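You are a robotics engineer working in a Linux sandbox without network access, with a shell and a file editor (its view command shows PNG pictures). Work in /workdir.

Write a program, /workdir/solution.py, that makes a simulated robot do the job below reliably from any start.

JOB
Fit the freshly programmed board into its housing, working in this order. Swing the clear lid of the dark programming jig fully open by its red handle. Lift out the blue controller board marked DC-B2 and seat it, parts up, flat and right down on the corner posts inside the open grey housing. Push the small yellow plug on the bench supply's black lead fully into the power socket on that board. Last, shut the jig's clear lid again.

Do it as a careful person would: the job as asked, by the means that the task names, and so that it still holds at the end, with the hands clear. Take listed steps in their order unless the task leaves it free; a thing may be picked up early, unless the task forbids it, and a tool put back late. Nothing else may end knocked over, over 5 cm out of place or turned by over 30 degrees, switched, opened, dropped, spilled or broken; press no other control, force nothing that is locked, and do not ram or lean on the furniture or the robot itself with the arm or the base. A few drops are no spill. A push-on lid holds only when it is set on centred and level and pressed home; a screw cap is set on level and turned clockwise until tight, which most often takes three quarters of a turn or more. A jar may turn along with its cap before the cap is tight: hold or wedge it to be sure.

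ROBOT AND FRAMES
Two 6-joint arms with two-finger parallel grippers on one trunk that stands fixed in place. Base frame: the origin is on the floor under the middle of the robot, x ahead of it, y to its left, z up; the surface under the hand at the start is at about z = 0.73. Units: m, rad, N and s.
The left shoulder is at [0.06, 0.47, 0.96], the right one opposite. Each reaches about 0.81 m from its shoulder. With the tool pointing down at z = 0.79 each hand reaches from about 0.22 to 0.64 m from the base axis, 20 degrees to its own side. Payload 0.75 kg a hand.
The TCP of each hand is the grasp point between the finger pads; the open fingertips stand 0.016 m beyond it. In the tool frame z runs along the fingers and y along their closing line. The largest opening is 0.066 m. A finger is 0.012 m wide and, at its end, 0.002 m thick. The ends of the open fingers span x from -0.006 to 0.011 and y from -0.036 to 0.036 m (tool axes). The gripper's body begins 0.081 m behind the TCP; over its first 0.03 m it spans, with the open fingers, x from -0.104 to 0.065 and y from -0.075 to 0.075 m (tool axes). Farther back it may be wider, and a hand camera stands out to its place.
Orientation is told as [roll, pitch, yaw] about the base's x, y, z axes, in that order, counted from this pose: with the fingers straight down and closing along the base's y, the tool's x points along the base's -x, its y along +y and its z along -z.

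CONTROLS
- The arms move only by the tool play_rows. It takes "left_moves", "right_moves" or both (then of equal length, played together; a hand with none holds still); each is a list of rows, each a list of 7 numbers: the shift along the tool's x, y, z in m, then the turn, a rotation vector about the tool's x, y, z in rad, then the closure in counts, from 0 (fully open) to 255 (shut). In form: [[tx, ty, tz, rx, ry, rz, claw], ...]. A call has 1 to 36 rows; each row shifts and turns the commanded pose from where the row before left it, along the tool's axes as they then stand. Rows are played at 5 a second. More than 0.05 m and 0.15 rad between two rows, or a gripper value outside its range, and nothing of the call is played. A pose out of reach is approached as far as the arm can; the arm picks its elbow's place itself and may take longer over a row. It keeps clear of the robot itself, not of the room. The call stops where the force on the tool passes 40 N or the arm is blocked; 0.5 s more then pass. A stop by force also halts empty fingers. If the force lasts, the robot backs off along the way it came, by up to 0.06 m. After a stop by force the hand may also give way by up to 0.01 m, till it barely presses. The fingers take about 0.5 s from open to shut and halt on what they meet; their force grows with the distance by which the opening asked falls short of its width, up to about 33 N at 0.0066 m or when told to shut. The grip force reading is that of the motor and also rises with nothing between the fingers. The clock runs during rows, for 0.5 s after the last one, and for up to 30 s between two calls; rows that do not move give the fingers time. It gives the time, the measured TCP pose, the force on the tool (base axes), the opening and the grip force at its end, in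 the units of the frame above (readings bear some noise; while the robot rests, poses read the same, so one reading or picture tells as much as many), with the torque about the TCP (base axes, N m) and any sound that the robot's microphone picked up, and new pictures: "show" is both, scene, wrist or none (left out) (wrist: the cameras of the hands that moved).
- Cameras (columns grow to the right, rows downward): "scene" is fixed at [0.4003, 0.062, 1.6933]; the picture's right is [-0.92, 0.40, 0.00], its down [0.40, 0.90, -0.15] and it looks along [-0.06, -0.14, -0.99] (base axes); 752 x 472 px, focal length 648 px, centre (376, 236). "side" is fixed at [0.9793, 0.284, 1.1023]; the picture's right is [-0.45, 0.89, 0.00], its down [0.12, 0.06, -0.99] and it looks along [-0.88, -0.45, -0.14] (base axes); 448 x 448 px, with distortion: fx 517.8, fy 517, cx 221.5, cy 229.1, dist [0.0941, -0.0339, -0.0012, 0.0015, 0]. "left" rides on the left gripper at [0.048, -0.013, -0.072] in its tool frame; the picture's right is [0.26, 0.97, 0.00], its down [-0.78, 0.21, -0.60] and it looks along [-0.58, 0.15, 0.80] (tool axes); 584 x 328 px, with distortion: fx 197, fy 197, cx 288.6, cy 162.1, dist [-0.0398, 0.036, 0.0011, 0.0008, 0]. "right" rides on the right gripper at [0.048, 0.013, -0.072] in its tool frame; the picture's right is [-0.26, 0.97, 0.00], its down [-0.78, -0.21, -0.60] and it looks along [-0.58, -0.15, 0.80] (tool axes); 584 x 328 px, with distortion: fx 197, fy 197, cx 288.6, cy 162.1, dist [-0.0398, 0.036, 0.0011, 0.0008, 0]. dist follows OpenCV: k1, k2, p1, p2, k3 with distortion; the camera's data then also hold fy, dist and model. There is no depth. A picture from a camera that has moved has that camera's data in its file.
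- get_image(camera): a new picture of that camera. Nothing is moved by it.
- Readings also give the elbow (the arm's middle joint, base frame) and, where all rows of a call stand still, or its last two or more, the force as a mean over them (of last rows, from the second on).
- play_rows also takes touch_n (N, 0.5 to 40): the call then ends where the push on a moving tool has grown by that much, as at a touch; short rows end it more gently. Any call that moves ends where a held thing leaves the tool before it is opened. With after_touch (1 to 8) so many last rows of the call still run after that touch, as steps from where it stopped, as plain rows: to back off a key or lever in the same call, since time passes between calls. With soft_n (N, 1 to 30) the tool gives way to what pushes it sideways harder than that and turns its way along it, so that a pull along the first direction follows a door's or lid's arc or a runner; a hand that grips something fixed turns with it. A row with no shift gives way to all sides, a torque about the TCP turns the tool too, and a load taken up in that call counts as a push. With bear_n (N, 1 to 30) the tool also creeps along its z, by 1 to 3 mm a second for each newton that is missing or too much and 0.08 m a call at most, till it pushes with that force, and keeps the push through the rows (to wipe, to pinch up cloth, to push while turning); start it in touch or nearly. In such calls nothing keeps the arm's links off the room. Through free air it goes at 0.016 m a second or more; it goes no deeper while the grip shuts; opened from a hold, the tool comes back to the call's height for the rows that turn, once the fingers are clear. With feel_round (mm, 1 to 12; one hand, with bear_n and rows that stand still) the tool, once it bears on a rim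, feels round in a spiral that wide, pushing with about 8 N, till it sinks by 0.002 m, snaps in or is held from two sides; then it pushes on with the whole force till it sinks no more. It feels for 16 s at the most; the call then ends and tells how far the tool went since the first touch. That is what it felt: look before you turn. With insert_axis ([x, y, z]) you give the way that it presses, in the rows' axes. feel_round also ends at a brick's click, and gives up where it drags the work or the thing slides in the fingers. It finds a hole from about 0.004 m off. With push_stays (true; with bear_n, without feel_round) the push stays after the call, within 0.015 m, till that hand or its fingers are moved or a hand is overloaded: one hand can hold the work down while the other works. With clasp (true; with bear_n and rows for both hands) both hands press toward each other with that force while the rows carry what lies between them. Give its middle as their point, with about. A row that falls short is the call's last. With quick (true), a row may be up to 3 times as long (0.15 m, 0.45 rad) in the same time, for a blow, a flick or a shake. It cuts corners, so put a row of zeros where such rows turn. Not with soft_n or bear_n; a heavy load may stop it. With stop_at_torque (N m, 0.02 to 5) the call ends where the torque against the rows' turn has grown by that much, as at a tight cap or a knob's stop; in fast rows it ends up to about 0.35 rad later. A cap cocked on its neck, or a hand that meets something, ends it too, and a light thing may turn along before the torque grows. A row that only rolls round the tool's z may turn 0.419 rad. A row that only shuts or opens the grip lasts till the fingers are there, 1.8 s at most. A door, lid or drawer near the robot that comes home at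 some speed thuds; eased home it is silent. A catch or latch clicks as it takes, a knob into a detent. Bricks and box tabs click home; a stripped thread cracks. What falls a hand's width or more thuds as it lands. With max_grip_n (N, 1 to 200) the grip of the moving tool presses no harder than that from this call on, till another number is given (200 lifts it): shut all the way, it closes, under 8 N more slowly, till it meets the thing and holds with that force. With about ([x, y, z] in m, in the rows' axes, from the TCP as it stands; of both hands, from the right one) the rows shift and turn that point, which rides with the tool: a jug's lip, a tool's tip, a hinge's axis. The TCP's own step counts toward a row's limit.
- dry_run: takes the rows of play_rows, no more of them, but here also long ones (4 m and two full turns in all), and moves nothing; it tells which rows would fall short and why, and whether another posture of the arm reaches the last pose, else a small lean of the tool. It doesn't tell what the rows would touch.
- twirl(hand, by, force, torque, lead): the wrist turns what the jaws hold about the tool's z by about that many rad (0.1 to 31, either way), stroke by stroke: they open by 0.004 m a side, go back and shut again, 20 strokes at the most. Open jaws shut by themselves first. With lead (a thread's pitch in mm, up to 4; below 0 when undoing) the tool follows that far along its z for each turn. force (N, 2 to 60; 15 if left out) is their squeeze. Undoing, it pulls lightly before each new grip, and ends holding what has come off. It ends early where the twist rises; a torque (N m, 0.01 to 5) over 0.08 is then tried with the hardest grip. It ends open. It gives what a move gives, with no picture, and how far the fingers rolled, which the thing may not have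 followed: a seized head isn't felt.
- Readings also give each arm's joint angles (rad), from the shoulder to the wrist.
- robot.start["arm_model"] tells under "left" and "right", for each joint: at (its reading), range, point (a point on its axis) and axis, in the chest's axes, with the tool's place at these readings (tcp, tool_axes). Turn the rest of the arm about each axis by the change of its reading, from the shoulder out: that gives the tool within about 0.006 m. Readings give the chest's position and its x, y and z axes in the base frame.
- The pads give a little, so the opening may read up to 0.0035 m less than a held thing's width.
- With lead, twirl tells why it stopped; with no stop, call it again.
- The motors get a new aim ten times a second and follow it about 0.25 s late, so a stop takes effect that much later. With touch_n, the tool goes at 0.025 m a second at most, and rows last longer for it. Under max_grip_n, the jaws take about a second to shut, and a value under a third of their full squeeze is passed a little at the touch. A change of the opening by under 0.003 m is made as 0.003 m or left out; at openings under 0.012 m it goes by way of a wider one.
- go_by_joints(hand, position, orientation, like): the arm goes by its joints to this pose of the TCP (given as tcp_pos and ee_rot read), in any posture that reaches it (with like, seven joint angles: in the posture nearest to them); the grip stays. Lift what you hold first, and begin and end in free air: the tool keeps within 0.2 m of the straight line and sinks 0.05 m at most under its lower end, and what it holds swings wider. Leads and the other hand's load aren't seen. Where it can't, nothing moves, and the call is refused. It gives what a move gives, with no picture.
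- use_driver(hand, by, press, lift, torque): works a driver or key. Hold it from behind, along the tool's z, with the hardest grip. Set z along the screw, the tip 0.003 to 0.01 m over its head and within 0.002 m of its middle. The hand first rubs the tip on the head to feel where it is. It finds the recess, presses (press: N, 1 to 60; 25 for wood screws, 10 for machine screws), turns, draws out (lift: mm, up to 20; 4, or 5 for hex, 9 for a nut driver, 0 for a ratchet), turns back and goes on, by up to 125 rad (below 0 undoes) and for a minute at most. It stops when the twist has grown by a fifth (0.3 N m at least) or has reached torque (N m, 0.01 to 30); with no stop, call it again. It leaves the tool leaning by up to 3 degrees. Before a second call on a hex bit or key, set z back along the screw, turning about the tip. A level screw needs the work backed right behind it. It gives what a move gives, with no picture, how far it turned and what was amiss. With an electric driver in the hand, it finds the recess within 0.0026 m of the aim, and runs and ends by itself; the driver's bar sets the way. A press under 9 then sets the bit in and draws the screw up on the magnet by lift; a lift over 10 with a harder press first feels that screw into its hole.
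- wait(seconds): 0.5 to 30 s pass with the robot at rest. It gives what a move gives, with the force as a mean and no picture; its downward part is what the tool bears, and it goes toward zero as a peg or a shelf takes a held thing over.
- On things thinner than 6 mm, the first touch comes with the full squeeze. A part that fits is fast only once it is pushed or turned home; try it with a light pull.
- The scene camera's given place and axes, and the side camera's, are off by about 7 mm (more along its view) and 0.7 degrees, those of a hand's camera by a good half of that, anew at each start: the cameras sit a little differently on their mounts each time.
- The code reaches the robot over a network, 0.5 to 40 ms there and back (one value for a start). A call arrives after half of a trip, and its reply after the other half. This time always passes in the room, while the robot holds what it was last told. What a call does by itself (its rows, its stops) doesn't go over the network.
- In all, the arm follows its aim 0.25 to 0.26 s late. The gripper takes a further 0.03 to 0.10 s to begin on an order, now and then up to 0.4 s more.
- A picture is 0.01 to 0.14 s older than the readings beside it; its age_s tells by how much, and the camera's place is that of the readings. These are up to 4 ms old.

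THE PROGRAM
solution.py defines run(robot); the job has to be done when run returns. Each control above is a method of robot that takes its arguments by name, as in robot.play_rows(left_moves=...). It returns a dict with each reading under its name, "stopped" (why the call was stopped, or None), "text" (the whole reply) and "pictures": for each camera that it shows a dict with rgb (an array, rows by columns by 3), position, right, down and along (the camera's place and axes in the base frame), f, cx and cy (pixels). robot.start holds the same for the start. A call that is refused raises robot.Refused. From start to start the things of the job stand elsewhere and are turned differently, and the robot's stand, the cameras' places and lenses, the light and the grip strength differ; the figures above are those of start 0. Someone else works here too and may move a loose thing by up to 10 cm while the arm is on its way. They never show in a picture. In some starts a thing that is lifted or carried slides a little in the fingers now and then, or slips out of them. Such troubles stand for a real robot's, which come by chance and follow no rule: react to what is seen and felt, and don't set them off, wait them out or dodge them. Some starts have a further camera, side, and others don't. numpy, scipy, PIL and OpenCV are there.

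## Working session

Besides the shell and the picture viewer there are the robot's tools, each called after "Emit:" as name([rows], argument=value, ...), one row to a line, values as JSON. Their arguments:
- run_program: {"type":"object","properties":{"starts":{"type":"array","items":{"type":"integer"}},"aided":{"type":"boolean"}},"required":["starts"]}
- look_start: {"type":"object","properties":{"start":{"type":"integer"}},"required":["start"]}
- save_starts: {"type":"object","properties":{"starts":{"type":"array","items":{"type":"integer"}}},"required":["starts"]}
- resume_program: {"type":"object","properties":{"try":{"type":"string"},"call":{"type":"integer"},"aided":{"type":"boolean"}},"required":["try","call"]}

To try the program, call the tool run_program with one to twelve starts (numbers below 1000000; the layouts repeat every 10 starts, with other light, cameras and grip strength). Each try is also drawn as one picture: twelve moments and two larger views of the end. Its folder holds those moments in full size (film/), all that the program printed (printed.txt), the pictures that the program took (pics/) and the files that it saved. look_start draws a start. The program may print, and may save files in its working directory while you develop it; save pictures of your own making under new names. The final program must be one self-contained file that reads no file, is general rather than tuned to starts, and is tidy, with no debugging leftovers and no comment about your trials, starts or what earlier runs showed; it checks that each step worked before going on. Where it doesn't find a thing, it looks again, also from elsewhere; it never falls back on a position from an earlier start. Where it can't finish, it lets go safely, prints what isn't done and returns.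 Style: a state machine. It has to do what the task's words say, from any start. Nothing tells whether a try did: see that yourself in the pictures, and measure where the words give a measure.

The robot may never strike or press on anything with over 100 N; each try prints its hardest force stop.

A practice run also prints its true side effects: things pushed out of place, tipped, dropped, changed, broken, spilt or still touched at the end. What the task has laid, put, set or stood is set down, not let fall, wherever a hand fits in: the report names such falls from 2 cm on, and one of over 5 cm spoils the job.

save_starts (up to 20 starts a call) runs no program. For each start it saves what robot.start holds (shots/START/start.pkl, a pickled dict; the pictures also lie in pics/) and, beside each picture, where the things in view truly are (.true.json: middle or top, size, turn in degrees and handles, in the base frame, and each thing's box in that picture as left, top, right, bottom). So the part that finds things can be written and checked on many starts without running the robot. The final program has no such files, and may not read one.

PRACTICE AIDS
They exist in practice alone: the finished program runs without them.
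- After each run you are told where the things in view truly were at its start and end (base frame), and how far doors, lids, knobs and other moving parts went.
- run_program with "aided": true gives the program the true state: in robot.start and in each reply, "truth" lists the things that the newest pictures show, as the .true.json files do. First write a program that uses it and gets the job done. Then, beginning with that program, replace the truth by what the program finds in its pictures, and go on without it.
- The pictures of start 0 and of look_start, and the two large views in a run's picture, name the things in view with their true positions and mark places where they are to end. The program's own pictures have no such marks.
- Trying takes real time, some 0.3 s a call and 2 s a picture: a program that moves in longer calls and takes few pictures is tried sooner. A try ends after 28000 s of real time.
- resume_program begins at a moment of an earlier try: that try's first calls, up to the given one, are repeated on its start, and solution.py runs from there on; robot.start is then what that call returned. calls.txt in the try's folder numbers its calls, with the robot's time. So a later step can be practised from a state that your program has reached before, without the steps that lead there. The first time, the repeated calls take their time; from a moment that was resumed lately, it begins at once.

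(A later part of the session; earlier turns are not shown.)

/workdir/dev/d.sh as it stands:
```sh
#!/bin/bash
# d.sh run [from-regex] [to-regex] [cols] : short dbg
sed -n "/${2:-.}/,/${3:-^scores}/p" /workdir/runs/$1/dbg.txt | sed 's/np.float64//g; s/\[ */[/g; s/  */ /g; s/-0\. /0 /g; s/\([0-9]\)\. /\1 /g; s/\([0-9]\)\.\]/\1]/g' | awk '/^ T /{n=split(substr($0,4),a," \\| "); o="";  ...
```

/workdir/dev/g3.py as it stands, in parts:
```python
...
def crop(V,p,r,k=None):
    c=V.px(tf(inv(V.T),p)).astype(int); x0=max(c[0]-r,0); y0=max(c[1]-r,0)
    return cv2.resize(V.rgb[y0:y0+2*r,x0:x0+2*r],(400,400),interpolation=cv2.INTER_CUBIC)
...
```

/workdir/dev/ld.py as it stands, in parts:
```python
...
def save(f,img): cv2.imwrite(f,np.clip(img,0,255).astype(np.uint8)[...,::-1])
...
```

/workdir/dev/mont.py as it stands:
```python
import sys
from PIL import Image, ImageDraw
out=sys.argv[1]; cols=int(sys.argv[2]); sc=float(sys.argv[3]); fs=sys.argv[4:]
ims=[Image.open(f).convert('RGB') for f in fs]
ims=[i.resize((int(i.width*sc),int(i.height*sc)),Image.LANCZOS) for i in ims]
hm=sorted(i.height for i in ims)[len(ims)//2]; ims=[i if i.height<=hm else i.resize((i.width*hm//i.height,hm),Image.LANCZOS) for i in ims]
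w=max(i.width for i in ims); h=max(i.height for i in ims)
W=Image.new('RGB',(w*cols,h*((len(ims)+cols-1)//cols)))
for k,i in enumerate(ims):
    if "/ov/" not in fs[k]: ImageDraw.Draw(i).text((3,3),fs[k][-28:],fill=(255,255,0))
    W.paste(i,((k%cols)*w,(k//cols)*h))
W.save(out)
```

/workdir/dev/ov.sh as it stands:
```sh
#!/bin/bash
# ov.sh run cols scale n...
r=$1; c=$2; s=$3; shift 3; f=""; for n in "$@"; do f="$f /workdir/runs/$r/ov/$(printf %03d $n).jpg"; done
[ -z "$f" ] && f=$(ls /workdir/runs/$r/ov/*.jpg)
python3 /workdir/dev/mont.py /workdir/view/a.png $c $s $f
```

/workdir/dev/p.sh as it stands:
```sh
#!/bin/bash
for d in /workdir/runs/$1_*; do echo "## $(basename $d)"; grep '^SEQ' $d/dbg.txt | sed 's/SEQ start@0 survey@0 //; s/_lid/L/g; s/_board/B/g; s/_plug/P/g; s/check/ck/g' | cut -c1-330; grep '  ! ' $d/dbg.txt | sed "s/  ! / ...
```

Emit:
run_program(starts=[430,431,433,435,436,437,438,439], aided=true)

```text
start 430: the program ran to its end; ended at 334 s after 168 calls; force stops 0; side effects: none; picture: runs/043_start430/film.png
truly, at the start (base frame, m): programming jig lid middle [0.487, 0.036, 0.843], turned to -0.0 degrees (shut 0.0, open 95.0); controller board middle [0.484, 0.039, 0.823], turned -135.0 degrees; controller housing top [0.375, -0.12, 0.741], turned -135.0 degrees; supply lead plug middle [0.441, -0.17, 0.748], turned -67.0 degrees; programming jig power button middle [0.367, 0.039, 0.758], slid to -0.0 (shut 0.0, open 0.002); firmware dial middle [0.395, 0.078, 0.76], turned to 0.0 degrees (shut 0.0, open 90.0); controller housing middle [0.375, -0.12, 0.746], turned -135.0 degrees; jig test key middle [0.45, 0.121, 0.75], slid to -0.0 (shut 0.0, open 0.002); programming jig middle [0.491, 0.032, 0.788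], turned -135.0 degrees; jig program key middle [0.477, 0.148, 0.75], slid to -0.0 (shut 0.0, open 0.002); housing cover middle [0.12, -0.262, 0.734], turned -135.0 degrees; memory chip middle [0.365, -0.314, 0.734], turned -138.0 degrees; memory chip middle [0.333, -0.346, 0.734], turned -135.0 degrees; programming jig cord middle [0.537, -0.094, 0.746]; programming jig plug middle [0.558, -0.163, 0.751], turned -135.0 degrees; memory chip middle [0.301, -0.378, 0.734], turned -132.0 degrees
truly, at the end (base frame, m): programming jig lid middle [0.546, -0.022, 0.918], turned to 95.0 degrees (shut 0.0, open 95.0); controller board middle [0.373, -0.122, 0.747], turned -135.0 degrees; controller housing top [0.373, -0.123, 0.741], turned -135.0 degrees; supply lead plug middle [0.441, -0.17, 0.748], turned -67.0 degrees; controller housing middle [0.373, -0.123, 0.746], turned -135.0 degrees; memory chip middle [0.365, -0.314, 0.734], turned -138.0 degrees; programming jig cord middle [0.536, -0.093, 0.746]; programming jig power button middle [0.368, 0.041, 0.758], slid to -0.0 (shut 0.0, open 0.002); programming jig plug middle [0.558, -0.162, 0.751], turned -135.0 degrees; memory chip middle [0.333, -0.346, 0.734], turned -135.0 degrees; jig spring pins middle [0.485, 0.04, 0.814], slid to -0.0 (shut 0.0, open 0.001); programming jig middle [0.492, 0.033, 0.788], turned -135.0 degrees; terminal screwdriver middle [0.409, -0.381, 0.738], turned -140.0 degrees; firmware dial middle [0.396, 0.08, 0.76], turned to 0.0 degrees (shut 0.0, open 90.0); memory chip middle [0.301, -0.378, 0.734], turned -132.0 degrees; housing cover middle [0.12, -0.262, 0.734], turned -135.0 degrees
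truly, parts that move: programming jig lid turns from 0 (shut) to 95 (open) degrees: -0 at the start, -0 to 95 on the way, 95 at the end; programming jig power button slides from 0 (shut) to 2 (open) mm: -0 at the start, -0 to -0 on the way, -0 at the end; firmware dial turns from 0 (shut) to 90 (open) degrees: 0 at the start, 0 to 0 on the way, 0 at the end; jig test key slides from 0 (shut) to 2 (open) mm: -0 at the start, -0 to -0 on the way, -0 at the end; jig program key slides from 0 (shut) to 2 (open) mm: -0 at the start, -0 to -0 on the way, -0 at the end; chip erase key slides from 0 (shut) to 2 (open) mm: -0 at the start, -0 to -0 on the way, -0 at the end; chip write key slides from 0 (shut) to 2 (open) mm: -0 at the start, -0 to -0 on the way, -0 at the end; chip socket lever turns from 0 (shut) to 85 (open) degrees: 85 at the start, 85 to 85 on the way, 85 at the end

start 431: the program ran to its end; ended at 252 s after 131 calls; force stops 0; side effects: none; picture: runs/043_start431/film.png
truly, at the start (base frame, m): programming jig lid middle [0.522, 0.072, 0.843], turned to -0.0 degrees (shut 0.0, open 95.0); controller board middle [0.52, 0.074, 0.823], turned -135.0 degrees; controller housing top [0.41, -0.085, 0.741], turned -135.0 degrees; supply lead plug middle [0.443, -0.199, 0.748], turned 125.0 degrees; firmware dial middle [0.431, 0.114, 0.76], turned to 0.0 degrees (shut 0.0, open 90.0); programming jig power button middle [0.403, 0.074, 0.758], slid to -0.0 (shut 0.0, open 0.002); controller housing middle [0.41, -0.085, 0.746], turned -135.0 degrees; jig test key middle [0.485, 0.157, 0.75], slid to -0.0 (shut 0.0, open 0.002); jig program key middle [0.512, 0.184, 0.75], slid to -0.0 (shut 0.0, open 0.002); programming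 jig middle [0.527, 0.067, 0.788], turned -135.0 degrees; housing cover middle [0.156, -0.226, 0.734], turned -135.0 degrees; memory chip middle [0.4, -0.279, 0.734], turned -138.0 degrees; memory chip middle [0.368, -0.31, 0.734], turned -135.0 degrees; memory chip middle [0.337, -0.342, 0.734], turned -132.0 degrees
truly, at the end (base frame, m): programming jig lid middle [0.581, 0.012, 0.918], turned to 95.0 degrees (shut 0.0, open 95.0); controller board middle [0.409, -0.084, 0.747], turned -135.0 degrees; controller housing top [0.41, -0.085, 0.741], turned -135.0 degrees; supply lead plug middle [0.443, -0.199, 0.748], turned 125.0 degrees; controller housing middle [0.41, -0.085, 0.746], turned -135.0 degrees; programming jig power button middle [0.403, 0.076, 0.758], slid to -0.0 (shut 0.0, open 0.002); jig spring pins middle [0.52, 0.075, 0.814], slid to -0.0 (shut 0.0, open 0.001); firmware dial middle [0.431, 0.115, 0.76], turned to 0.0 degrees (shut 0.0, open 90.0); programming jig middle [0.527, 0.068, 0.788], turned -135.0 degrees; programming jig cord middle [0.571, -0.058, 0.746]; memory chip middle [0.4, -0.279, 0.734], turned -138.0 degrees; programming jig plug middle [0.594, -0.127, 0.751], turned -135.0 degrees; memory chip middle [0.368, -0.31, 0.734], turned -135.0 degrees; supply lead middle [0.631, -0.122, 0.737]; terminal screwdriver middle [0.444, -0.345, 0.738], turned -140.0 degrees; housing cover middle [0.156, -0.226, 0.734], turned -135.0 degrees
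truly, parts that move: programming jig lid turns from 0 (shut) to 95 (open) degrees: -0 at the start, -0 to 95 on the way, 95 at the end; firmware dial turns from 0 (shut) to 90 (open) degrees: 0 at the start, 0 to 0 on the way, 0 at the end; programming jig power button slides from 0 (shut) to 2 (open) mm: -0 at the start, -0 to -0 on the way, -0 at the end; jig test key slides from 0 (shut) to 2 (open) mm: -0 at the start, -0 to -0 on the way, -0 at the end; jig program key slides from 0 (shut) to 2 (open) mm: -0 at the start, -0 to -0 on the way, -0 at the end; chip erase key slides from 0 (shut) to 2 (open) mm: -0 at the start, -0 to -0 on the way, -0 at the end; charger start key slides from 0 (shut) to 2 (open) mm: -0 at the start, -0 to -0 on the way, -0 at the end; charger storage key slides from 0 (shut) to 2 (open) mm: -0 at the start, -0 to -0 on the way, -0 at the end

start 433: the program ran to its end; ended at 204 s after 110 calls; force stops 0; side effects: none; picture: runs/043_start433/film.png
truly, at the start (base frame, m): programming jig lid middle [0.452, 0.001, 0.843], turned to -0.0 degrees (shut 0.0, open 95.0); controller board middle [0.449, 0.004, 0.823], turned -135.0 degrees; controller housing top [0.339, -0.156, 0.741], turned -135.0 degrees; supply lead plug middle [0.44, -0.271, 0.748], turned -122.0 degrees; controller housing middle [0.339, -0.156, 0.746], turned -135.0 degrees; firmware dial middle [0.36, 0.043, 0.76], turned to 0.0 degrees (shut 0.0, open 90.0); programming jig power button middle [0.332, 0.003, 0.758], slid to -0.0 (shut 0.0, open 0.002); programming jig middle [0.456, -0.004, 0.788], turned -135.0 degrees; programming jig plug middle [0.523, -0.198, 0.751], turned -135.0 degrees; jig test key middle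 [0.415, 0.086, 0.75], slid to -0.0 (shut 0.0, open 0.002); programming jig cord middle [0.501, -0.129, 0.746]; memory chip middle [0.33, -0.349, 0.734], turned -138.0 degrees; jig program key middle [0.442, 0.113, 0.75], slid to -0.0 (shut 0.0, open 0.002); memory chip middle [0.298, -0.381, 0.734], turned -135.0 degrees; terminal screwdriver middle [0.373, -0.416, 0.738], turned -140.0 degrees; memory chip middle [0.266, -0.413, 0.734], turned -132.0 degrees
truly, at the end (base frame, m): programming jig lid middle [0.511, -0.059, 0.918], turned to 95.0 degrees (shut 0.0, open 95.0); controller board middle [0.341, -0.156, 0.747], turned -135.0 degrees; controller housing top [0.34, -0.156, 0.741], turned -135.0 degrees; supply lead plug middle [0.44, -0.271, 0.748], turned -122.0 degrees; controller housing middle [0.34, -0.156, 0.746], turned -135.0 degrees; jig spring pins middle [0.449, 0.004, 0.814], slid to -0.0 (shut 0.0, open 0.001); firmware dial middle [0.36, 0.044, 0.76], turned to 0.0 degrees (shut 0.0, open 90.0); programming jig middle [0.456, -0.003, 0.788], turned -135.0 degrees; programming jig cord middle [0.5, -0.129, 0.746]; memory chip middle [0.33, -0.349, 0.734], turned -138.0 degrees; programming jig plug middle [0.523, -0.198, 0.751], turned -135.0 degrees; memory chip middle [0.298, -0.381, 0.734], turned -135.0 degrees; terminal screwdriver middle [0.373, -0.416, 0.738], turned -140.0 degrees; housing cover middle [0.085, -0.297, 0.734], turned -135.0 degrees; memory chip middle [0.266, -0.413, 0.734], turned -132.0 degrees; supply lead middle [0.59, -0.198, 0.738]
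truly, parts that move: programming jig lid turns from 0 (shut) to 95 (open) degrees: -0 at the start, -0 to 95 on the way, 95 at the end; firmware dial turns from 0 (shut) to 90 (open) degrees: 0 at the start, 0 to 0 on the way, 0 at the end; programming jig power button slides from 0 (shut) to 2 (open) mm: -0 at the start, -0 to -0 on the way, -0 at the end; jig test key slides from 0 (shut) to 2 (open) mm: -0 at the start, -0 to -0 on the way, -0 at the end; jig program key slides from 0 (shut) to 2 (open) mm: -0 at the start, -0 to -0 on the way, -0 at the end; chip write key slides from 0 (shut) to 2 (open) mm: -0 at the start, -0 to -0 on the way, -0 at the end; chip erase key slides from 0 (shut) to 2 (open) mm: -0 at the start, -0 to -0 on the way, -0 at the end; chip socket lever turns from 0 (shut) to 85 (open) degrees: 85 at the start, 85 to 85 on the way, 85 at the end

start 435: the program ran to its end; ended at 229 s after 113 calls; force stops 0; side effects: none; picture: runs/043_start435/film.png
truly, at the start (base frame, m): programming jig lid middle [0.522, 0.072, 0.843], turned to -0.0 degrees (shut 0.0, open 95.0); controller board middle [0.52, 0.074, 0.823], turned -135.0 degrees; controller housing top [0.41, -0.085, 0.741], turned -135.0 degrees; supply lead plug middle [0.624, -0.174, 0.748], turned 128.0 degrees; programming jig power button middle [0.403, 0.074, 0.758], slid to -0.0 (shut 0.0, open 0.002); firmware dial middle [0.431, 0.114, 0.76], turned to 0.0 degrees (shut 0.0, open 90.0); controller housing middle [0.41, -0.085, 0.746], turned -135.0 degrees; jig test key middle [0.485, 0.157, 0.75], slid to -0.0 (shut 0.0, open 0.002); housing cover middle [0.156, -0.226, 0.734], turned -135.0 degrees; programming jig middle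 [0.527, 0.067, 0.788], turned -135.0 degrees; memory chip middle [0.4, -0.279, 0.734], turned -138.0 degrees; memory chip middle [0.368, -0.31, 0.734], turned -135.0 degrees; memory chip middle [0.337, -0.342, 0.734], turned -132.0 degrees; programming jig cord middle [0.572, -0.058, 0.746]
truly, at the end (base frame, m): programming jig lid middle [0.58, 0.013, 0.918], turned to 95.0 degrees (shut 0.0, open 95.0); controller board middle [0.41, -0.084, 0.747], turned -135.0 degrees; controller housing top [0.41, -0.085, 0.741], turned -135.0 degrees; supply lead plug middle [0.624, -0.174, 0.748], turned 128.0 degrees; controller housing middle [0.41, -0.085, 0.746], turned -135.0 degrees; memory chip middle [0.4, -0.279, 0.734], turned -138.0 degrees; programming jig cord middle [0.57, -0.057, 0.745]; programming jig plug middle [0.593, -0.127, 0.751], turned -134.0 degrees; memory chip middle [0.368, -0.31, 0.734], turned -135.0 degrees; jig spring pins middle [0.519, 0.077, 0.814], slid to -0.0 (shut 0.0, open 0.001); programming jig middle [0.526, 0.07, 0.788], turned -136.0 degrees; terminal screwdriver middle [0.444, -0.345, 0.738], turned -140.0 degrees; firmware dial middle [0.431, 0.118, 0.76], turned to 0.0 degrees (shut 0.0, open 90.0); memory chip middle [0.337, -0.342, 0.734], turned -132.0 degrees; housing cover middle [0.156, -0.226, 0.734], turned -135.0 degrees; supply lead middle [0.704, -0.126, 0.738]
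truly, parts that move: programming jig lid turns from 0 (shut) to 95 (open) degrees: -0 at the start, -0 to 95 on the way, 95 at the end; programming jig power button slides from 0 (shut) to 2 (open) mm: -0 at the start, -0 to -0 on the way, -0 at the end; firmware dial turns from 0 (shut) to 90 (open) degrees: 0 at the start, 0 to 0 on the way, 0 at the end; jig test key slides from 0 (shut) to 2 (open) mm: -0 at the start, -0 to -0 on the way, -0 at the end; chip erase key slides from 0 (shut) to 2 (open) mm: -0 at the start, -0 to -0 on the way, -0 at the end; charger start key slides from 0 (shut) to 2 (open) mm: -0 at the start, -0 to -0 on the way, -0 at the end; chip write key slides from 0 (shut) to 2 (open) mm: -0 at the start, -0 to -0 on the way, -0 at the end; charger storage key slides from 0 (shut) to 2 (open) mm: -0 at the start, -0 to -0 on the way, -0 at the end

start 436: the program ran to its end; ended at 394 s after 209 calls; force stops 0; side effects: none; picture: runs/043_start436/film.png
truly, at the start (base frame, m): programming jig lid middle [0.558, 0.036, 0.843], turned to -0.0 degrees (shut 0.0, open 95.0); controller board middle [0.555, 0.039, 0.823], turned -135.0 degrees; controller housing top [0.445, -0.12, 0.741], turned -135.0 degrees; supply lead plug middle [0.558, -0.238, 0.748], turned -11.0 degrees; housing cover middle [0.191, -0.262, 0.734], turned -135.0 degrees; controller housing middle [0.445, -0.12, 0.746], turned -135.0 degrees; programming jig power button middle [0.438, 0.038, 0.758], slid to -0.0 (shut 0.0, open 0.002); firmware dial middle [0.466, 0.078, 0.76], turned to 0.0 degrees (shut 0.0, open 90.0); memory chip middle [0.436, -0.314, 0.734], turned -138.0 degrees
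truly, at the end (base frame, m): programming jig lid middle [0.618, -0.022, 0.918], turned to 95.0 degrees (shut 0.0, open 95.0); controller board middle [0.445, -0.119, 0.747], turned -135.0 degrees; controller housing top [0.446, -0.12, 0.741], turned -135.0 degrees; supply lead plug middle [0.558, -0.238, 0.748], turned -11.0 degrees; controller housing middle [0.446, -0.12, 0.746], turned -135.0 degrees; programming jig power button middle [0.439, 0.04, 0.758], slid to -0.0 (shut 0.0, open 0.002); jig spring pins middle [0.556, 0.04, 0.814], slid to -0.0 (shut 0.0, open 0.001); firmware dial middle [0.467, 0.079, 0.76], turned to 0.0 degrees (shut 0.0, open 90.0); programming jig middle [0.563, 0.033, 0.788], turned -135.0 degrees; programming jig cord middle [0.608, -0.093, 0.746]; memory chip middle [0.436, -0.314, 0.734], turned -138.0 degrees; programming jig plug middle [0.629, -0.162, 0.751], turned -136.0 degrees; memory chip middle [0.404, -0.346, 0.734], turned -135.0 degrees; jig test key middle [0.522, 0.122, 0.75], slid to -0.0 (shut 0.0, open 0.002); terminal screwdriver middle [0.48, -0.381, 0.738], turned -140.0 degrees; housing cover middle [0.191, -0.262, 0.734], turned -135.0 degrees
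truly, parts that move: programming jig lid turns from 0 (shut) to 95 (open) degrees: -0 at the start, -0 to 95 on the way, 95 at the end; programming jig power button slides from 0 (shut) to 2 (open) mm: -0 at the start, -0 to -0 on the way, -0 at the end; firmware dial turns from 0 (shut) to 90 (open) degrees: 0 at the start, 0 to 0 on the way, 0 at the end; chip erase key slides from 0 (shut) to 2 (open) mm: -0 at the start, -0 to -0 on the way, -0 at the end; charger start key slides from 0 (shut) to 2 (open) mm: -0 at the start, -0 to -0 on the way, -0 at the end; chip write key slides from 0 (shut) to 2 (open) mm: -0 at the start, -0 to -0 on the way, -0 at the end; jig test key slides from 0 (shut) to 2 (open) mm: -0 at the start, -0 to -0 on the way, -0 at the end; jig program key slides from 0 (shut) to 2 (open) mm: -0 at the start, -0 to -0 on the way, -0 at the end

start 437: the program ran to its end; ended at 240 s after 124 calls; force stops 0; side effects: none; picture: runs/043_start437/film.png
truly, at the start (base frame, m): programming jig lid middle [0.522, 0.072, 0.843], turned to -0.0 degrees (shut 0.0, open 95.0); controller board middle [0.52, 0.074, 0.823], turned -135.0 degrees; controller housing top [0.41, -0.085, 0.741], turned -135.0 degrees; supply lead plug middle [0.548, -0.312, 0.748], turned -66.0 degrees; housing cover middle [0.156, -0.226, 0.734], turned -135.0 degrees; controller housing middle [0.41, -0.085, 0.746], turned -135.0 degrees; memory chip middle [0.4, -0.279, 0.734], turned -138.0 degrees; memory chip middle [0.368, -0.31, 0.734], turned -135.0 degrees
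truly, at the end (base frame, m): programming jig lid middle [0.583, 0.013, 0.918], turned to 95.0 degrees (shut 0.0, open 95.0); controller board middle [0.409, -0.082, 0.747], turned -135.0 degrees; controller housing top [0.409, -0.084, 0.741], turned -135.0 degrees; supply lead plug middle [0.548, -0.312, 0.748], turned -66.0 degrees; controller housing middle [0.409, -0.084, 0.746], turned -135.0 degrees; programming jig power button middle [0.403, 0.074, 0.758], slid to -0.0 (shut 0.0, open 0.002); jig spring pins middle [0.52, 0.075, 0.814], slid to -0.0 (shut 0.0, open 0.001); firmware dial middle [0.431, 0.114, 0.76], turned to 0.0 degrees (shut 0.0, open 90.0); programming jig middle [0.527, 0.068, 0.788], turned -135.0 degrees; programming jig cord middle [0.572, -0.058, 0.746]; memory chip middle [0.4, -0.279, 0.734], turned -138.0 degrees; programming jig plug middle [0.593, -0.127, 0.751], turned -136.0 degrees; memory chip middle [0.368, -0.31, 0.734], turned -135.0 degrees; terminal screwdriver middle [0.444, -0.346, 0.738], turned -140.0 degrees; housing cover middle [0.156, -0.226, 0.734], turned -135.0 degrees; memory chip middle [0.337, -0.342, 0.734], turned -132.0 degrees
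truly, parts that move: programming jig lid turns from 0 (shut) to 95 (open) degrees: -0 at the start, -0 to 95 on the way, 95 at the end; firmware dial turns from 0 (shut) to 90 (open) degrees: 0 at the start, 0 to 0 on the way, 0 at the end; jig program key slides from 0 (shut) to 2 (open) mm: -0 at the start, -0 to -0 on the way, -0 at the end; jig test key slides from 0 (shut) to 2 (open) mm: -0 at the start, -0 to -0 on the way, -0 at the end; chip erase key slides from 0 (shut) to 2 (open) mm: -0 at the start, -0 to -0 on the way, -0 at the end; charger start key slides from 0 (shut) to 2 (open) mm: -0 at the start, -0 to -0 on the way, -0 at the end; chip write key slides from 0 (shut) to 2 (open) mm: -0 at the start, -0 to -0 on the way, -0 at the end; charger storage key slides from 0 (shut) to 2 (open) mm: -0 at the start, -0 to -0 on the way, -0 at the end

start 438: the program ran to its end; ended at 312 s after 162 calls; force stops 0; side effects: none; picture: runs/043_start438/film.png
truly, at the start (base frame, m): programming jig lid middle [0.487, 0.036, 0.843], turned to -0.0 degrees (shut 0.0, open 95.0); controller board middle [0.484, 0.039, 0.823], turned -135.0 degrees; controller housing top [0.375, -0.12, 0.741], turned -135.0 degrees; supply lead plug middle [0.417, -0.246, 0.748], turned -105.0 degrees; programming jig power button middle [0.367, 0.038, 0.758], slid to -0.0 (shut 0.0, open 0.002); firmware dial middle [0.396, 0.078, 0.76], turned to 0.0 degrees (shut 0.0, open 90.0); controller housing middle [0.375, -0.12, 0.746], turned -135.0 degrees; jig test key middle [0.45, 0.121, 0.75], slid to -0.0 (shut 0.0, open 0.002); programming jig middle [0.491, 0.032, 0.788], turned -135.0 degrees; housing cover middle [0.12, -0.262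, 0.734], turned -135.0 degrees; memory chip middle [0.365, -0.314, 0.734], turned -138.0 degrees; programming jig cord middle [0.536, -0.094, 0.745]; memory chip middle [0.333, -0.346, 0.734], turned -135.0 degrees; programming jig plug middle [0.558, -0.163, 0.751], turned -135.0 degrees; memory chip middle [0.301, -0.378, 0.734], turned -132.0 degrees
truly, at the end (base frame, m): programming jig lid middle [0.546, -0.023, 0.918], turned to 95.0 degrees (shut 0.0, open 95.0); controller board middle [0.375, -0.119, 0.747], turned -135.0 degrees; controller housing top [0.375, -0.12, 0.741], turned -135.0 degrees; supply lead plug middle [0.417, -0.246, 0.748], turned -105.0 degrees; controller housing middle [0.375, -0.12, 0.746], turned -135.0 degrees; memory chip middle [0.365, -0.314, 0.734], turned -138.0 degrees; programming jig cord middle [0.535, -0.094, 0.745]; programming jig power button middle [0.367, 0.042, 0.758], slid to -0.0 (shut 0.0, open 0.002); programming jig plug middle [0.558, -0.162, 0.751], turned -135.0 degrees; memory chip middle [0.333, -0.346, 0.734], turned -135.0 degrees; jig spring pins middle [0.484, 0.04, 0.814], slid to -0.0 (shut 0.0, open 0.001); programming jig middle [0.491, 0.033, 0.788], turned -136.0 degrees; terminal screwdriver middle [0.409, -0.381, 0.738], turned -140.0 degrees; firmware dial middle [0.396, 0.081, 0.76], turned to 0.0 degrees (shut 0.0, open 90.0); memory chip middle [0.301, -0.378, 0.734], turned -132.0 degrees; supply lead middle [0.615, -0.179, 0.74]
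truly, parts that move: programming jig lid turns from 0 (shut) to 95 (open) degrees: -0 at the start, -0 to 95 on the way, 95 at the end; programming jig power button slides from 0 (shut) to 2 (open) mm: -0 at the start, -0 to -0 on the way, -0 at the end; firmware dial turns from 0 (shut) to 90 (open) degrees: 0 at the start, 0 to 0 on the way, 0 at the end; jig test key slides from 0 (shut) to 2 (open) mm: -0 at the start, -0 to -0 on the way, -0 at the end; chip erase key slides from 0 (shut) to 2 (open) mm: -0 at the start, -0 to -0 on the way, -0 at the end; chip write key slides from 0 (shut) to 2 (open) mm: -0 at the start, -0 to -0 on the way, -0 at the end; chip socket lever turns from 0 (shut) to 85 (open) degrees: 85 at the start, 85 to 85 on the way, 85 at the end; charger start key slides from 0 (shut) to 2 (open) mm: -0 at the start, -0 to -0 on the way, -0 at the end

start 439: the program ran to its end; ended at 304 s after 152 calls; force stops 0; side effects: none; picture: runs/043_start439/film.png
truly, at the start (base frame, m): programming jig lid middle [0.522, 0.072, 0.843], turned to -0.0 degrees (shut 0.0, open 95.0); controller board middle [0.52, 0.074, 0.823], turned -135.0 degrees; controller housing top [0.41, -0.085, 0.741], turned -135.0 degrees; supply lead plug middle [0.412, -0.236, 0.748], turned -61.0 degrees; programming jig power button middle [0.403, 0.074, 0.758], slid to -0.0 (shut 0.0, open 0.002); firmware dial middle [0.431, 0.114, 0.76], turned to 0.0 degrees (shut 0.0, open 90.0); controller housing middle [0.41, -0.085, 0.746], turned -135.0 degrees; housing cover middle [0.156, -0.226, 0.734], turned -135.0 degrees; jig test key middle [0.485, 0.157, 0.75], slid to -0.0 (shut 0.0, open 0.002); programming jig middle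 [0.527, 0.067, 0.788], turned -135.0 degrees; memory chip middle [0.4, -0.279, 0.734], turned -138.0 degrees; memory chip middle [0.368, -0.31, 0.734], turned -135.0 degrees; memory chip middle [0.337, -0.342, 0.734], turned -132.0 degrees
truly, at the end (base frame, m): programming jig lid middle [0.581, 0.013, 0.918], turned to 95.0 degrees (shut 0.0, open 95.0); controller board middle [0.409, -0.085, 0.747], turned -135.0 degrees; controller housing top [0.409, -0.085, 0.741], turned -135.0 degrees; supply lead plug middle [0.412, -0.236, 0.748], turned -61.0 degrees; controller housing middle [0.409, -0.085, 0.746], turned -135.0 degrees; memory chip middle [0.4, -0.279, 0.734], turned -138.0 degrees; programming jig cord middle [0.571, -0.058, 0.746]; programming jig power button middle [0.403, 0.076, 0.758], slid to -0.0 (shut 0.0, open 0.002); programming jig plug middle [0.594, -0.127, 0.751], turned -135.0 degrees; memory chip middle [0.368, -0.31, 0.734], turned -135.0 degrees; jig spring pins middle [0.52, 0.075, 0.814], slid to -0.0 (shut 0.0, open 0.001); programming jig middle [0.527, 0.068, 0.788], turned -135.0 degrees; terminal screwdriver middle [0.444, -0.345, 0.738], turned -140.0 degrees; firmware dial middle [0.431, 0.115, 0.76], turned to 0.0 degrees (shut 0.0, open 90.0); supply lead middle [0.631, -0.138, 0.74]; memory chip middle [0.337, -0.342, 0.734], turned -132.0 degrees
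truly, parts that move: programming jig lid turns from 0 (shut) to 95 (open) degrees: -0 at the start, -0 to 95 on the way, 95 at the end; programming jig power button slides from 0 (shut) to 2 (open) mm: -0 at the start, -0 to -0 on the way, -0 at the end; firmware dial turns from 0 (shut) to 90 (open) degrees: 0 at the start, 0 to 0 on the way, 0 at the end; jig test key slides from 0 (shut) to 2 (open) mm: -0 at the start, -0 to -0 on the way, -0 at the end; chip erase key slides from 0 (shut) to 2 (open) mm: -0 at the start, -0 to -0 on the way, -0 at the end; charger start key slides from 0 (shut) to 2 (open) mm: -0 at the start, -0 to -0 on the way, -0 at the end; chip write key slides from 0 (shut) to 2 (open) mm: -0 at the start, -0 to -0 on the way, -0 at the end; charger storage key slides from 0 (shut) to 2 (open) mm: -0 at the start, -0 to -0 on the way, -0 at the end
```

```bash
cd /workdir && dev/p.sh 043
```

```text
## 043_start430
openL@4 ck_open@42 takeB@48 seatB@64 seatB@70 findB@73 takeB@77 takeB@79 findB@96 takeB@100 findB@116 takeB@120 seatB@137 ckB@162 findP@167
DROP [2, 0.52] board [-116.3 0.7 115.2] y1.2 t1.0;

END board [-0.7 -0.7 1. ] t 0 plug [-15.9 -80. 1. ] t 0 done 2 653s
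## 043_start431
openL@4 ck_open@40 takeB@46 seatB@63 seatB@69 findB@72 takeB@76 seatB@90 refind_housing@99 seatB@102 ckB@125 findP@130
DROP [2, 0.95] board [-210.9 3.7 112.6] y-0.1 t0.5;

END board [ 0. -1.4 1. ] t 0 plug [ -87.3 -103.4 1. ] t 0 done 2 489s
## 043_start433
openL@4 ck_open@41 takeB@47 seatB@60 seatB@66 findB@69 takeB@73 seatB@87 ckB@104 findP@109
DROP [2, 0.3] board [-70.6 -0.4 118. ] y-0.8 t0.7;

END board [-0.7 0.7 1. ] t 0 plug [ -41.3 -149.3 1. ] t 0 done 2 417s
## 043_start435
openL@4 ck_open@40 takeB@46 seatB@60 seatB@66 findB@69 takeB@73 seatB@85 ckB@107 findP@112
DROP [2, 0.37] board [-81. -0.1 114.7] y0.6 t1.1;

END board [-0.7 -0.7 1. ] t 0 plug [ 57.7 -213. 1. ] t 0 done 2 477s
## 043_start436
openL@4 ck_open@40 takeB@46 seatB@62 seatB@68 findB@71 takeB@75 seatB@90 seatB@107 seatB@123 seatB@138 ckB@157 takeB@163 seatB@177 ckB@203 findP@208
DROP [2, 0.22] board [-54. 1.7 109.5] y-0.6 t1.2;

END board [-0. -1.4 1. ] t 0 plug [ -34.2 -162. 1. ] t 0 done 2 739s
## 043_start437
openL@9 ck_open@48 takeB@54 seatB@69 seatB@76 findB@79 takeB@83 seatB@96 ckB@118 findP@123
DROP [3, 1.0] board [-230.7 3. 81.7] y-0.2 t0.3;

END board [-1.4 -1.4 1. ] t 0 plug [ -94.3 -258.9 1. ] t 0 done 2 482s
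## 043_start438
openL@4 ck_open@40 takeB@46 seatB@60 seatB@66 findB@69 takeB@73 seatB@88 refind_housing@98 putB_back@110 findB@117 takeB@121 seatB@137 ckB@156 findP@161
DROP [2, 0.45] board [-99.6 1.9 114.8] y0.2 t0.9;

END board [-0.7 -0.7 1. ] t 0 plug [ -90.1 -117.5 1. ] t 0 done 2 594s
## 043_start439
openL@4 ck_open@39 takeB@45 seatB@58 seatB@64 findB@67 takeB@71 findB@73 takeB@76 seatB@94 refind_housing@101 seatB@106 refind_housing@111 seatB@117 refind_housing@122 seatB@128 ckB@146 findP@151
DROP [2, 0.6] board [-136.6 -1.7 119.1] y0.0 t0.4;

END board [0. 0. 1.] t 0 plug [-134.7 -106.9 1. ] t 0 done 2 595s
```

```bash
cd /workdir; for s in 431 438 439 436 430; do echo "## $s"; dev/d.sh 043_start$s '== find_board' '== find_plug' | grep '==\|choice\| !\|F\[' | sed 's/| lid.*//; s/lid 95//; s/ at \[[^]]*\]//; s/read.*//' | tr '\n' ';' | cut -c1-900; echo; grep '^scores' runs/043_start$s/dbg.txt | tr ' ' '\n' | awk -F: '$1>=73 && $1<=140' | tr '\n' ' '; echo; done
```

```text
## 431
== find_board 72 ;== take_board 76 ; choice ['left', -90, 27, 0] 0.61 0.2s;== seat_board 90 ;== refind_housing 99 ;== seat_board 102 ;122 l miss [1.2 -0.9 -2.8] 0.4 F[0 0 -0.5] ;== check_board 125 ;== find_plug 130 ;

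75:0.89 76:0.95 78:0.96 81:0.92 83:0.92 87:0.89 88:0.89 91:0.92 95:0.89/0.95 97:0.92/0.88 99:0.88/0.60 102:0.70 103:0.88 107:0.84/0.93 109:0.88/0.93 113:0.91/0.87 117:0.87/0.85 121:0.88/0.82 128:0.91/0.89 130:0.90/0.91 
## 438
== find_board 69 ;== take_board 73 ; choice ['right', 0, 21, 0] 1.52 2.9s;== seat_board 88 ;== refind_housing 98 ;== put_board_back 110 ;114 r miss [-1.1 -0.3 -6.2] 0.6 F[0 0 -0.5] ;== find_board 117 ;== take_board 121 ; choice ['right', 0, 21, 0] 1.85 1.9s;== seat_board 137 ;153 r miss [-0.5 -0.4 -3.3] 0.4 F[0 0 -0.5] ;== check_board 156 ;== find_plug 161 ;

73:0.86 75:0.94 78:0.94 80:0.92 85:0.85 86:0.85 89:0.92 93:0.88/0.87 96:0.92/0.99 98:0.89/0.37 101:0.37 103:0.45 105:0.22 107:0.56 109:0.37 120:0.90 121:0.87 123:0.89 126:0.92 129:0.93 133:0.88 135:0.84 138:0.88 
## 439
== find_board 67 ;== take_board 71 ; choice ['right', 0, 27, 0] 2.60 2.5s;== find_board 73 ;== take_board 76 ; choice ['right', 0, 27, 0] 2.58 2.1s;== seat_board 94 ;== refind_housing 101 ;== seat_board 106 ;== refind_housing 111 ;== seat_board 117 ;== refind_housing 122 ;== seat_board 128 ;143 r miss [0 -0.5 -2.9] 0.2 F[0 0 -0.5] ;== check_board 146 ;== find_plug 151 ;

73:0.61 75:0.76 76:0.81 78:0.75 81:0.92 83:0.88 87:0.92 92:0.92 95:0.94 99:0.88/0.90 101:0.88/0.47 104:0.42 106:0.63 107:0.93 111:0.89/0.49 115:0.39 117:0.71 118:0.94 122:0.90/0.56 126:0.40 128:0.71 129:0.91 133:0.87/0.92 135:0.86/0.90 137:0.87/0.77 139:0.90/0.89 
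## 436
== find_board 71 ;== take_board 75 ; choice ['left', -90, 39, 0] 5.26 3.7s;== seat_board 90 ;107 l miss [-1.7 2.5 -8.9] 0.8 F[0 0 -0.5] ;== seat_board 107 ;123 l miss [-0.9 1.7 -8.6] 0.8 F[0 0 -0.5] ;== seat_board 123 ;138 l miss [-2.2 1.4 -9 ] 0.7 F[0 0 -0.5] ;== seat_board 138 ;154 l miss [-1.9 2.1 -8.7] 0.7 F[0 0 -0.5] ;== check_board 157 ;== take_board 163 ; choice ['right', -90, 21, 0] 0.10 0.1s;== seat_board 177 ;200 r miss [0.8 -0.5 -3.2] 0.2 F[0 0 -0.5] ;== check_board 203 ;== find_plug 208 ;

74:0.81 75:0.83 77:0.90 81:0.84 84:0.82 86:0.84 88:0.85 91:0.89 95:0.89/0.92 97:0.89/0.95 99:0.89/0.95 102:0.87/0.74 105:0.86/0.57 108:0.83 112:0.88/0.92 114:0.87/0.94 116:0.88/0.94 118:0.83/0.73 120:0.81/0.60 124:0.81 128:0.88/0.90 130:0.88/0.92 132:0.89/0.94 134:0.83/0.64 136:0.80/0.59 139:0.81 
## 430
== find_board 73 ;== take_board 77 ; choice ['right', -90, 27, 0] 0.01 0.0s;== take_board 79 ; choice ['right', -90, 15, 0] 0.00 0.3s;== find_board 96 ;== take_board 100 ; choice ['right', -90, 21, 0] 0.00 0.0s;== find_board 116 ;== take_board 120 ; choice ['right', 0, 15, 0] 0.00 0.3s;== seat_board 137 ;159 r miss [0.2 -0.5 -3.3] 0.3 F[0 0 -0.5] ;== check_board 162 ;== find_plug 167 ;

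76:0.93 77:0.92 79:0.88 81:0.89 84:0.87 89:0.83 99:0.93 100:0.92 102:0.75 107:0.89 109:0.82 119:0.93 120:0.92 122:0.92 126:0.92 131:0.95 134:0.88 135:0.88 138:0.88 
```

```bash
cd /workdir && dev/d.sh 043_start436 '== seat_board 90' '== seat_board 107' | cut -c1-130 | tail -22; dev/d.sh 043_start430 '== take_board 79' '== find_board 96' | cut -c1-130; dev/ov.sh 043_start436 3 0.6 99 102 105; cp view/a.png /tmp/a1.png; dev/ov.sh 043_start430 3 0.6 81 84 89; python3 -c "
from PIL import Image
a=Image.open('/tmp/a1.png');b=Image.open('/workdir/view/a.png');c=Image.new('RGB',(max(a.width,b.width),a.height+b.height));c.paste(a,(0,0));c.paste(b,(0,a.height));c.save('/workdir/view/a.png')"
```

```text
92 l at [531.7 14.3 862.4] miss [-0.1 -0.2 -0.7] 0.1 w13.0 
93 l at [408.3 -108.3 864.9] miss [-2.5 0 0.1] 0.4 w13.0 
94 l at [405.5 -108.5 830.9] miss [0.3 0.2 0.8] 0.2 w13.0 
 T | brd 389,-116,819 y-135 t3
 agree l [440.2 -132.9 730 ] y44.3 t0.0 twist [-4.4 3.7 4.4] shift [-5.8 -13.3 3.7]
96 l at [436.3 -109.7 807.9] miss [1.2 1.3 -1.1] 0.3 w13.0 
 T | brd 423,-119,795 y-136 t1
 agree l [440.2 -132.9 730 ] y44.3 t0.0 twist [-4.6 3.8 4.3] shift [-5.6 -12.3 5.2]
98 l at [459.3 -108.7 790.2] miss [-0.2 -0.1 -0.4] 0.1 w13.0 
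 T | brd 447,-119,774 y-135 t4
 agree l [440.2 -132.9 730 ] y44.3 t0.0 twist [-4.5 3.5 4.5] shift [-5.7 -12.2 5.3]
100 l at [457.4 -107.7 772 ] miss [1.2 -0.6 1.6] 0.4 w13.0 
101 l at [459.3 -108.3 773.5] miss [-0.7 0 0.1] 0.1 w13.0 
 T | brd 448,-119,758 y-135 t1
 agree l [440.2 -132.9 730 ] y44.3 t0.0 twist [-4.4 3.6 4.7] shift [-6 -11.2 6.1]
103 l at [460.3 -107.9 770.4] miss [-1.1 -0.4 -0.1] 0.1 w13.0 
104 l at [459.9 -108.6 770.2] miss [-0.7 0.3 0.1] 0.4 w13.0 
 T | brd 449,-120,754 y-135 t1 | hou 446,-120,746 y-135 t0
 agree l [440.2 -132.9 730 ] y44.3 t0.0 twist [-4.5 3.6 3.5] shift [-6.6 -11.4 5.9]
106 l at [459.1 -108.4 769.9] miss [0.3 0 0.2] 0.1 w13.0 
107 l at [461.1 -110.9 769 ] miss [-1.7 2.5 -8.9] 0.8 F[0 0 -0.5] read [-11 18.3 10.5] w13.0 s0.570
== seat_board 107 lid 95
== take_board 79 lid 95
 choice ['right', -90, 15, 0] 0.00 0.3s
80 r at [379.9 -85.9 848.2] miss [1.4 -0.2 -1 ] 0.2 w65.9 
 T | brd 372,-121,755 y-158 t17 | hou 373,-122,746 y-135 t0 | jig 491,33,788 y-136 t0 | lid 95.0 | plg 441,-170,748 y-67 t0
82 r grip (0.025,) w25.3 0.0
83 r at [394.3 -112.3 798.1] miss [-0.2 0.4 2.3] 0.2 w25.3 
85 r at [395.8 -111.7 782.2] miss [-0.4 -2.2 -2.3] 0.6 w25.3 
86 r at [395.7 -111.9 782.4] miss [-0.3 -2 -2.5] 0.4 w25.3 
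87 r at [395.7 -112.4 782.5] miss [-0.3 -1.5 -2.6] 0.4 w25.3 
88 r at [395.9 -112.4 782.3] miss [-0.5 -1.5 -2.4] 0.4 w25.3 
90 r at [399.3 -109.1 780.2] miss [-3.6 -5.3 -14.4] 1.7 w25.3 
91 r at [399.5 -109.3 780.1] miss [-3.8 -5.1 -14.3] 1.8 w25.3 
92 r at [399.2 -109 780.3] miss [-3.5 -5.4 -14.5] 1.8 w25.3 
93 r at [399.7 -108.9 779.9] miss [-4 -5.5 -14.1] 1.9 w25.3 
95 r grip (0.026,) w25.3 0.1
96 r at [400.3 -117.8 826.2] miss [6.2 7.3 23.6] 3.2 w25.3 
== find_board 96 lid 95
```

View /workdir/view/a.png

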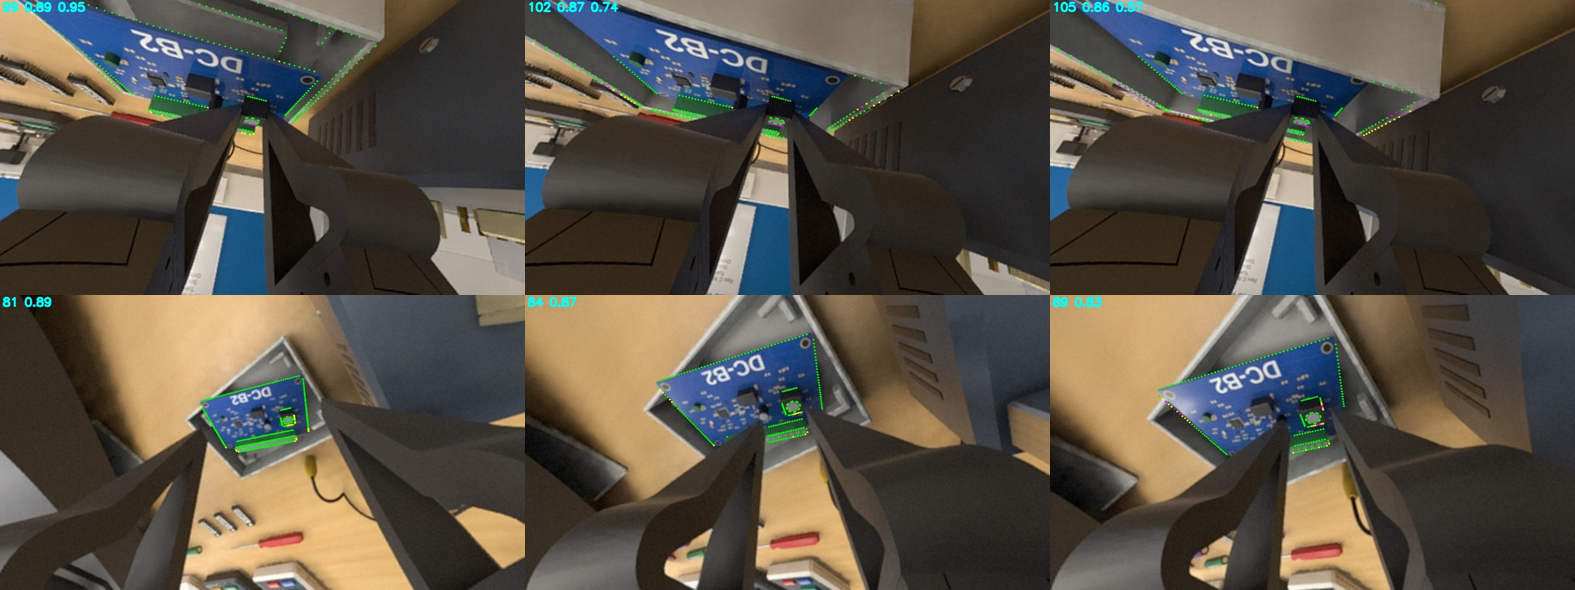

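```bash
cd /workdir && dev/ov.sh 043_start439 3 0.6 99 101 111; cp view/a.png /tmp/a1.png; dev/ov.sh 043_start438 3 0.6 96 98; cp view/a.png /tmp/a2.png;  dev/ov.sh 043_start431 3 0.6 99; python3 -c "
from PIL import Image
a=Image.open('/tmp/a1.png');b=Image.open('/tmp/a2.png');d=Image.open('/workdir/view/a.png');c=Image.new('RGB',(a.width,a.height+b.height));c.paste(a,(0,0));c.paste(b,(0,a.height));c.paste(d.crop((0,0,a.width//3,d.height)),(2*a.width//3,a.height));c.save('/workdir/view/a.png')"; sed -n '/^def housing_shape/,/^class Plug/p' src/30_models.py | head -40
```

```text
def housing_shape(empty):
    shape = Shape(0.003)
    xs, ys = (-0.065, 0.065), (-0.05, 0.05)
    shape.rectangle(xs, ys, 0.0025, 3 * BLUER, 0.003, 1, outline=True)
    shape.rectangle(xs, ys, RIM, 3 * BLUER, 0.003, -1, outline=True)
    shape.rectangle((-0.0618, 0.0618), (-0.0468, 0.0468), RIM, -4 * LIGHTER, 0.003, outline=True)
    guides(shape, 0.0168, 6 * LIGHTER)
    if empty:
        shape.rectangle((-0.0383, 0.0383), (-0.022, 0.022), 0.0106, 6 * LIGHTER, 0.002)
    for wall in WALLS:
        shape.box(*wall)
    return shape


def seated_shape():
    """The board as far as the housing's walls let it be seen."""
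    shape = board_shape()
    for xs, ys, _ in WALLS:
        shape.box(xs, ys, (-SEAT, RIM - SEAT + 0.002))
    return shape


class PlugShape(Shape):
```

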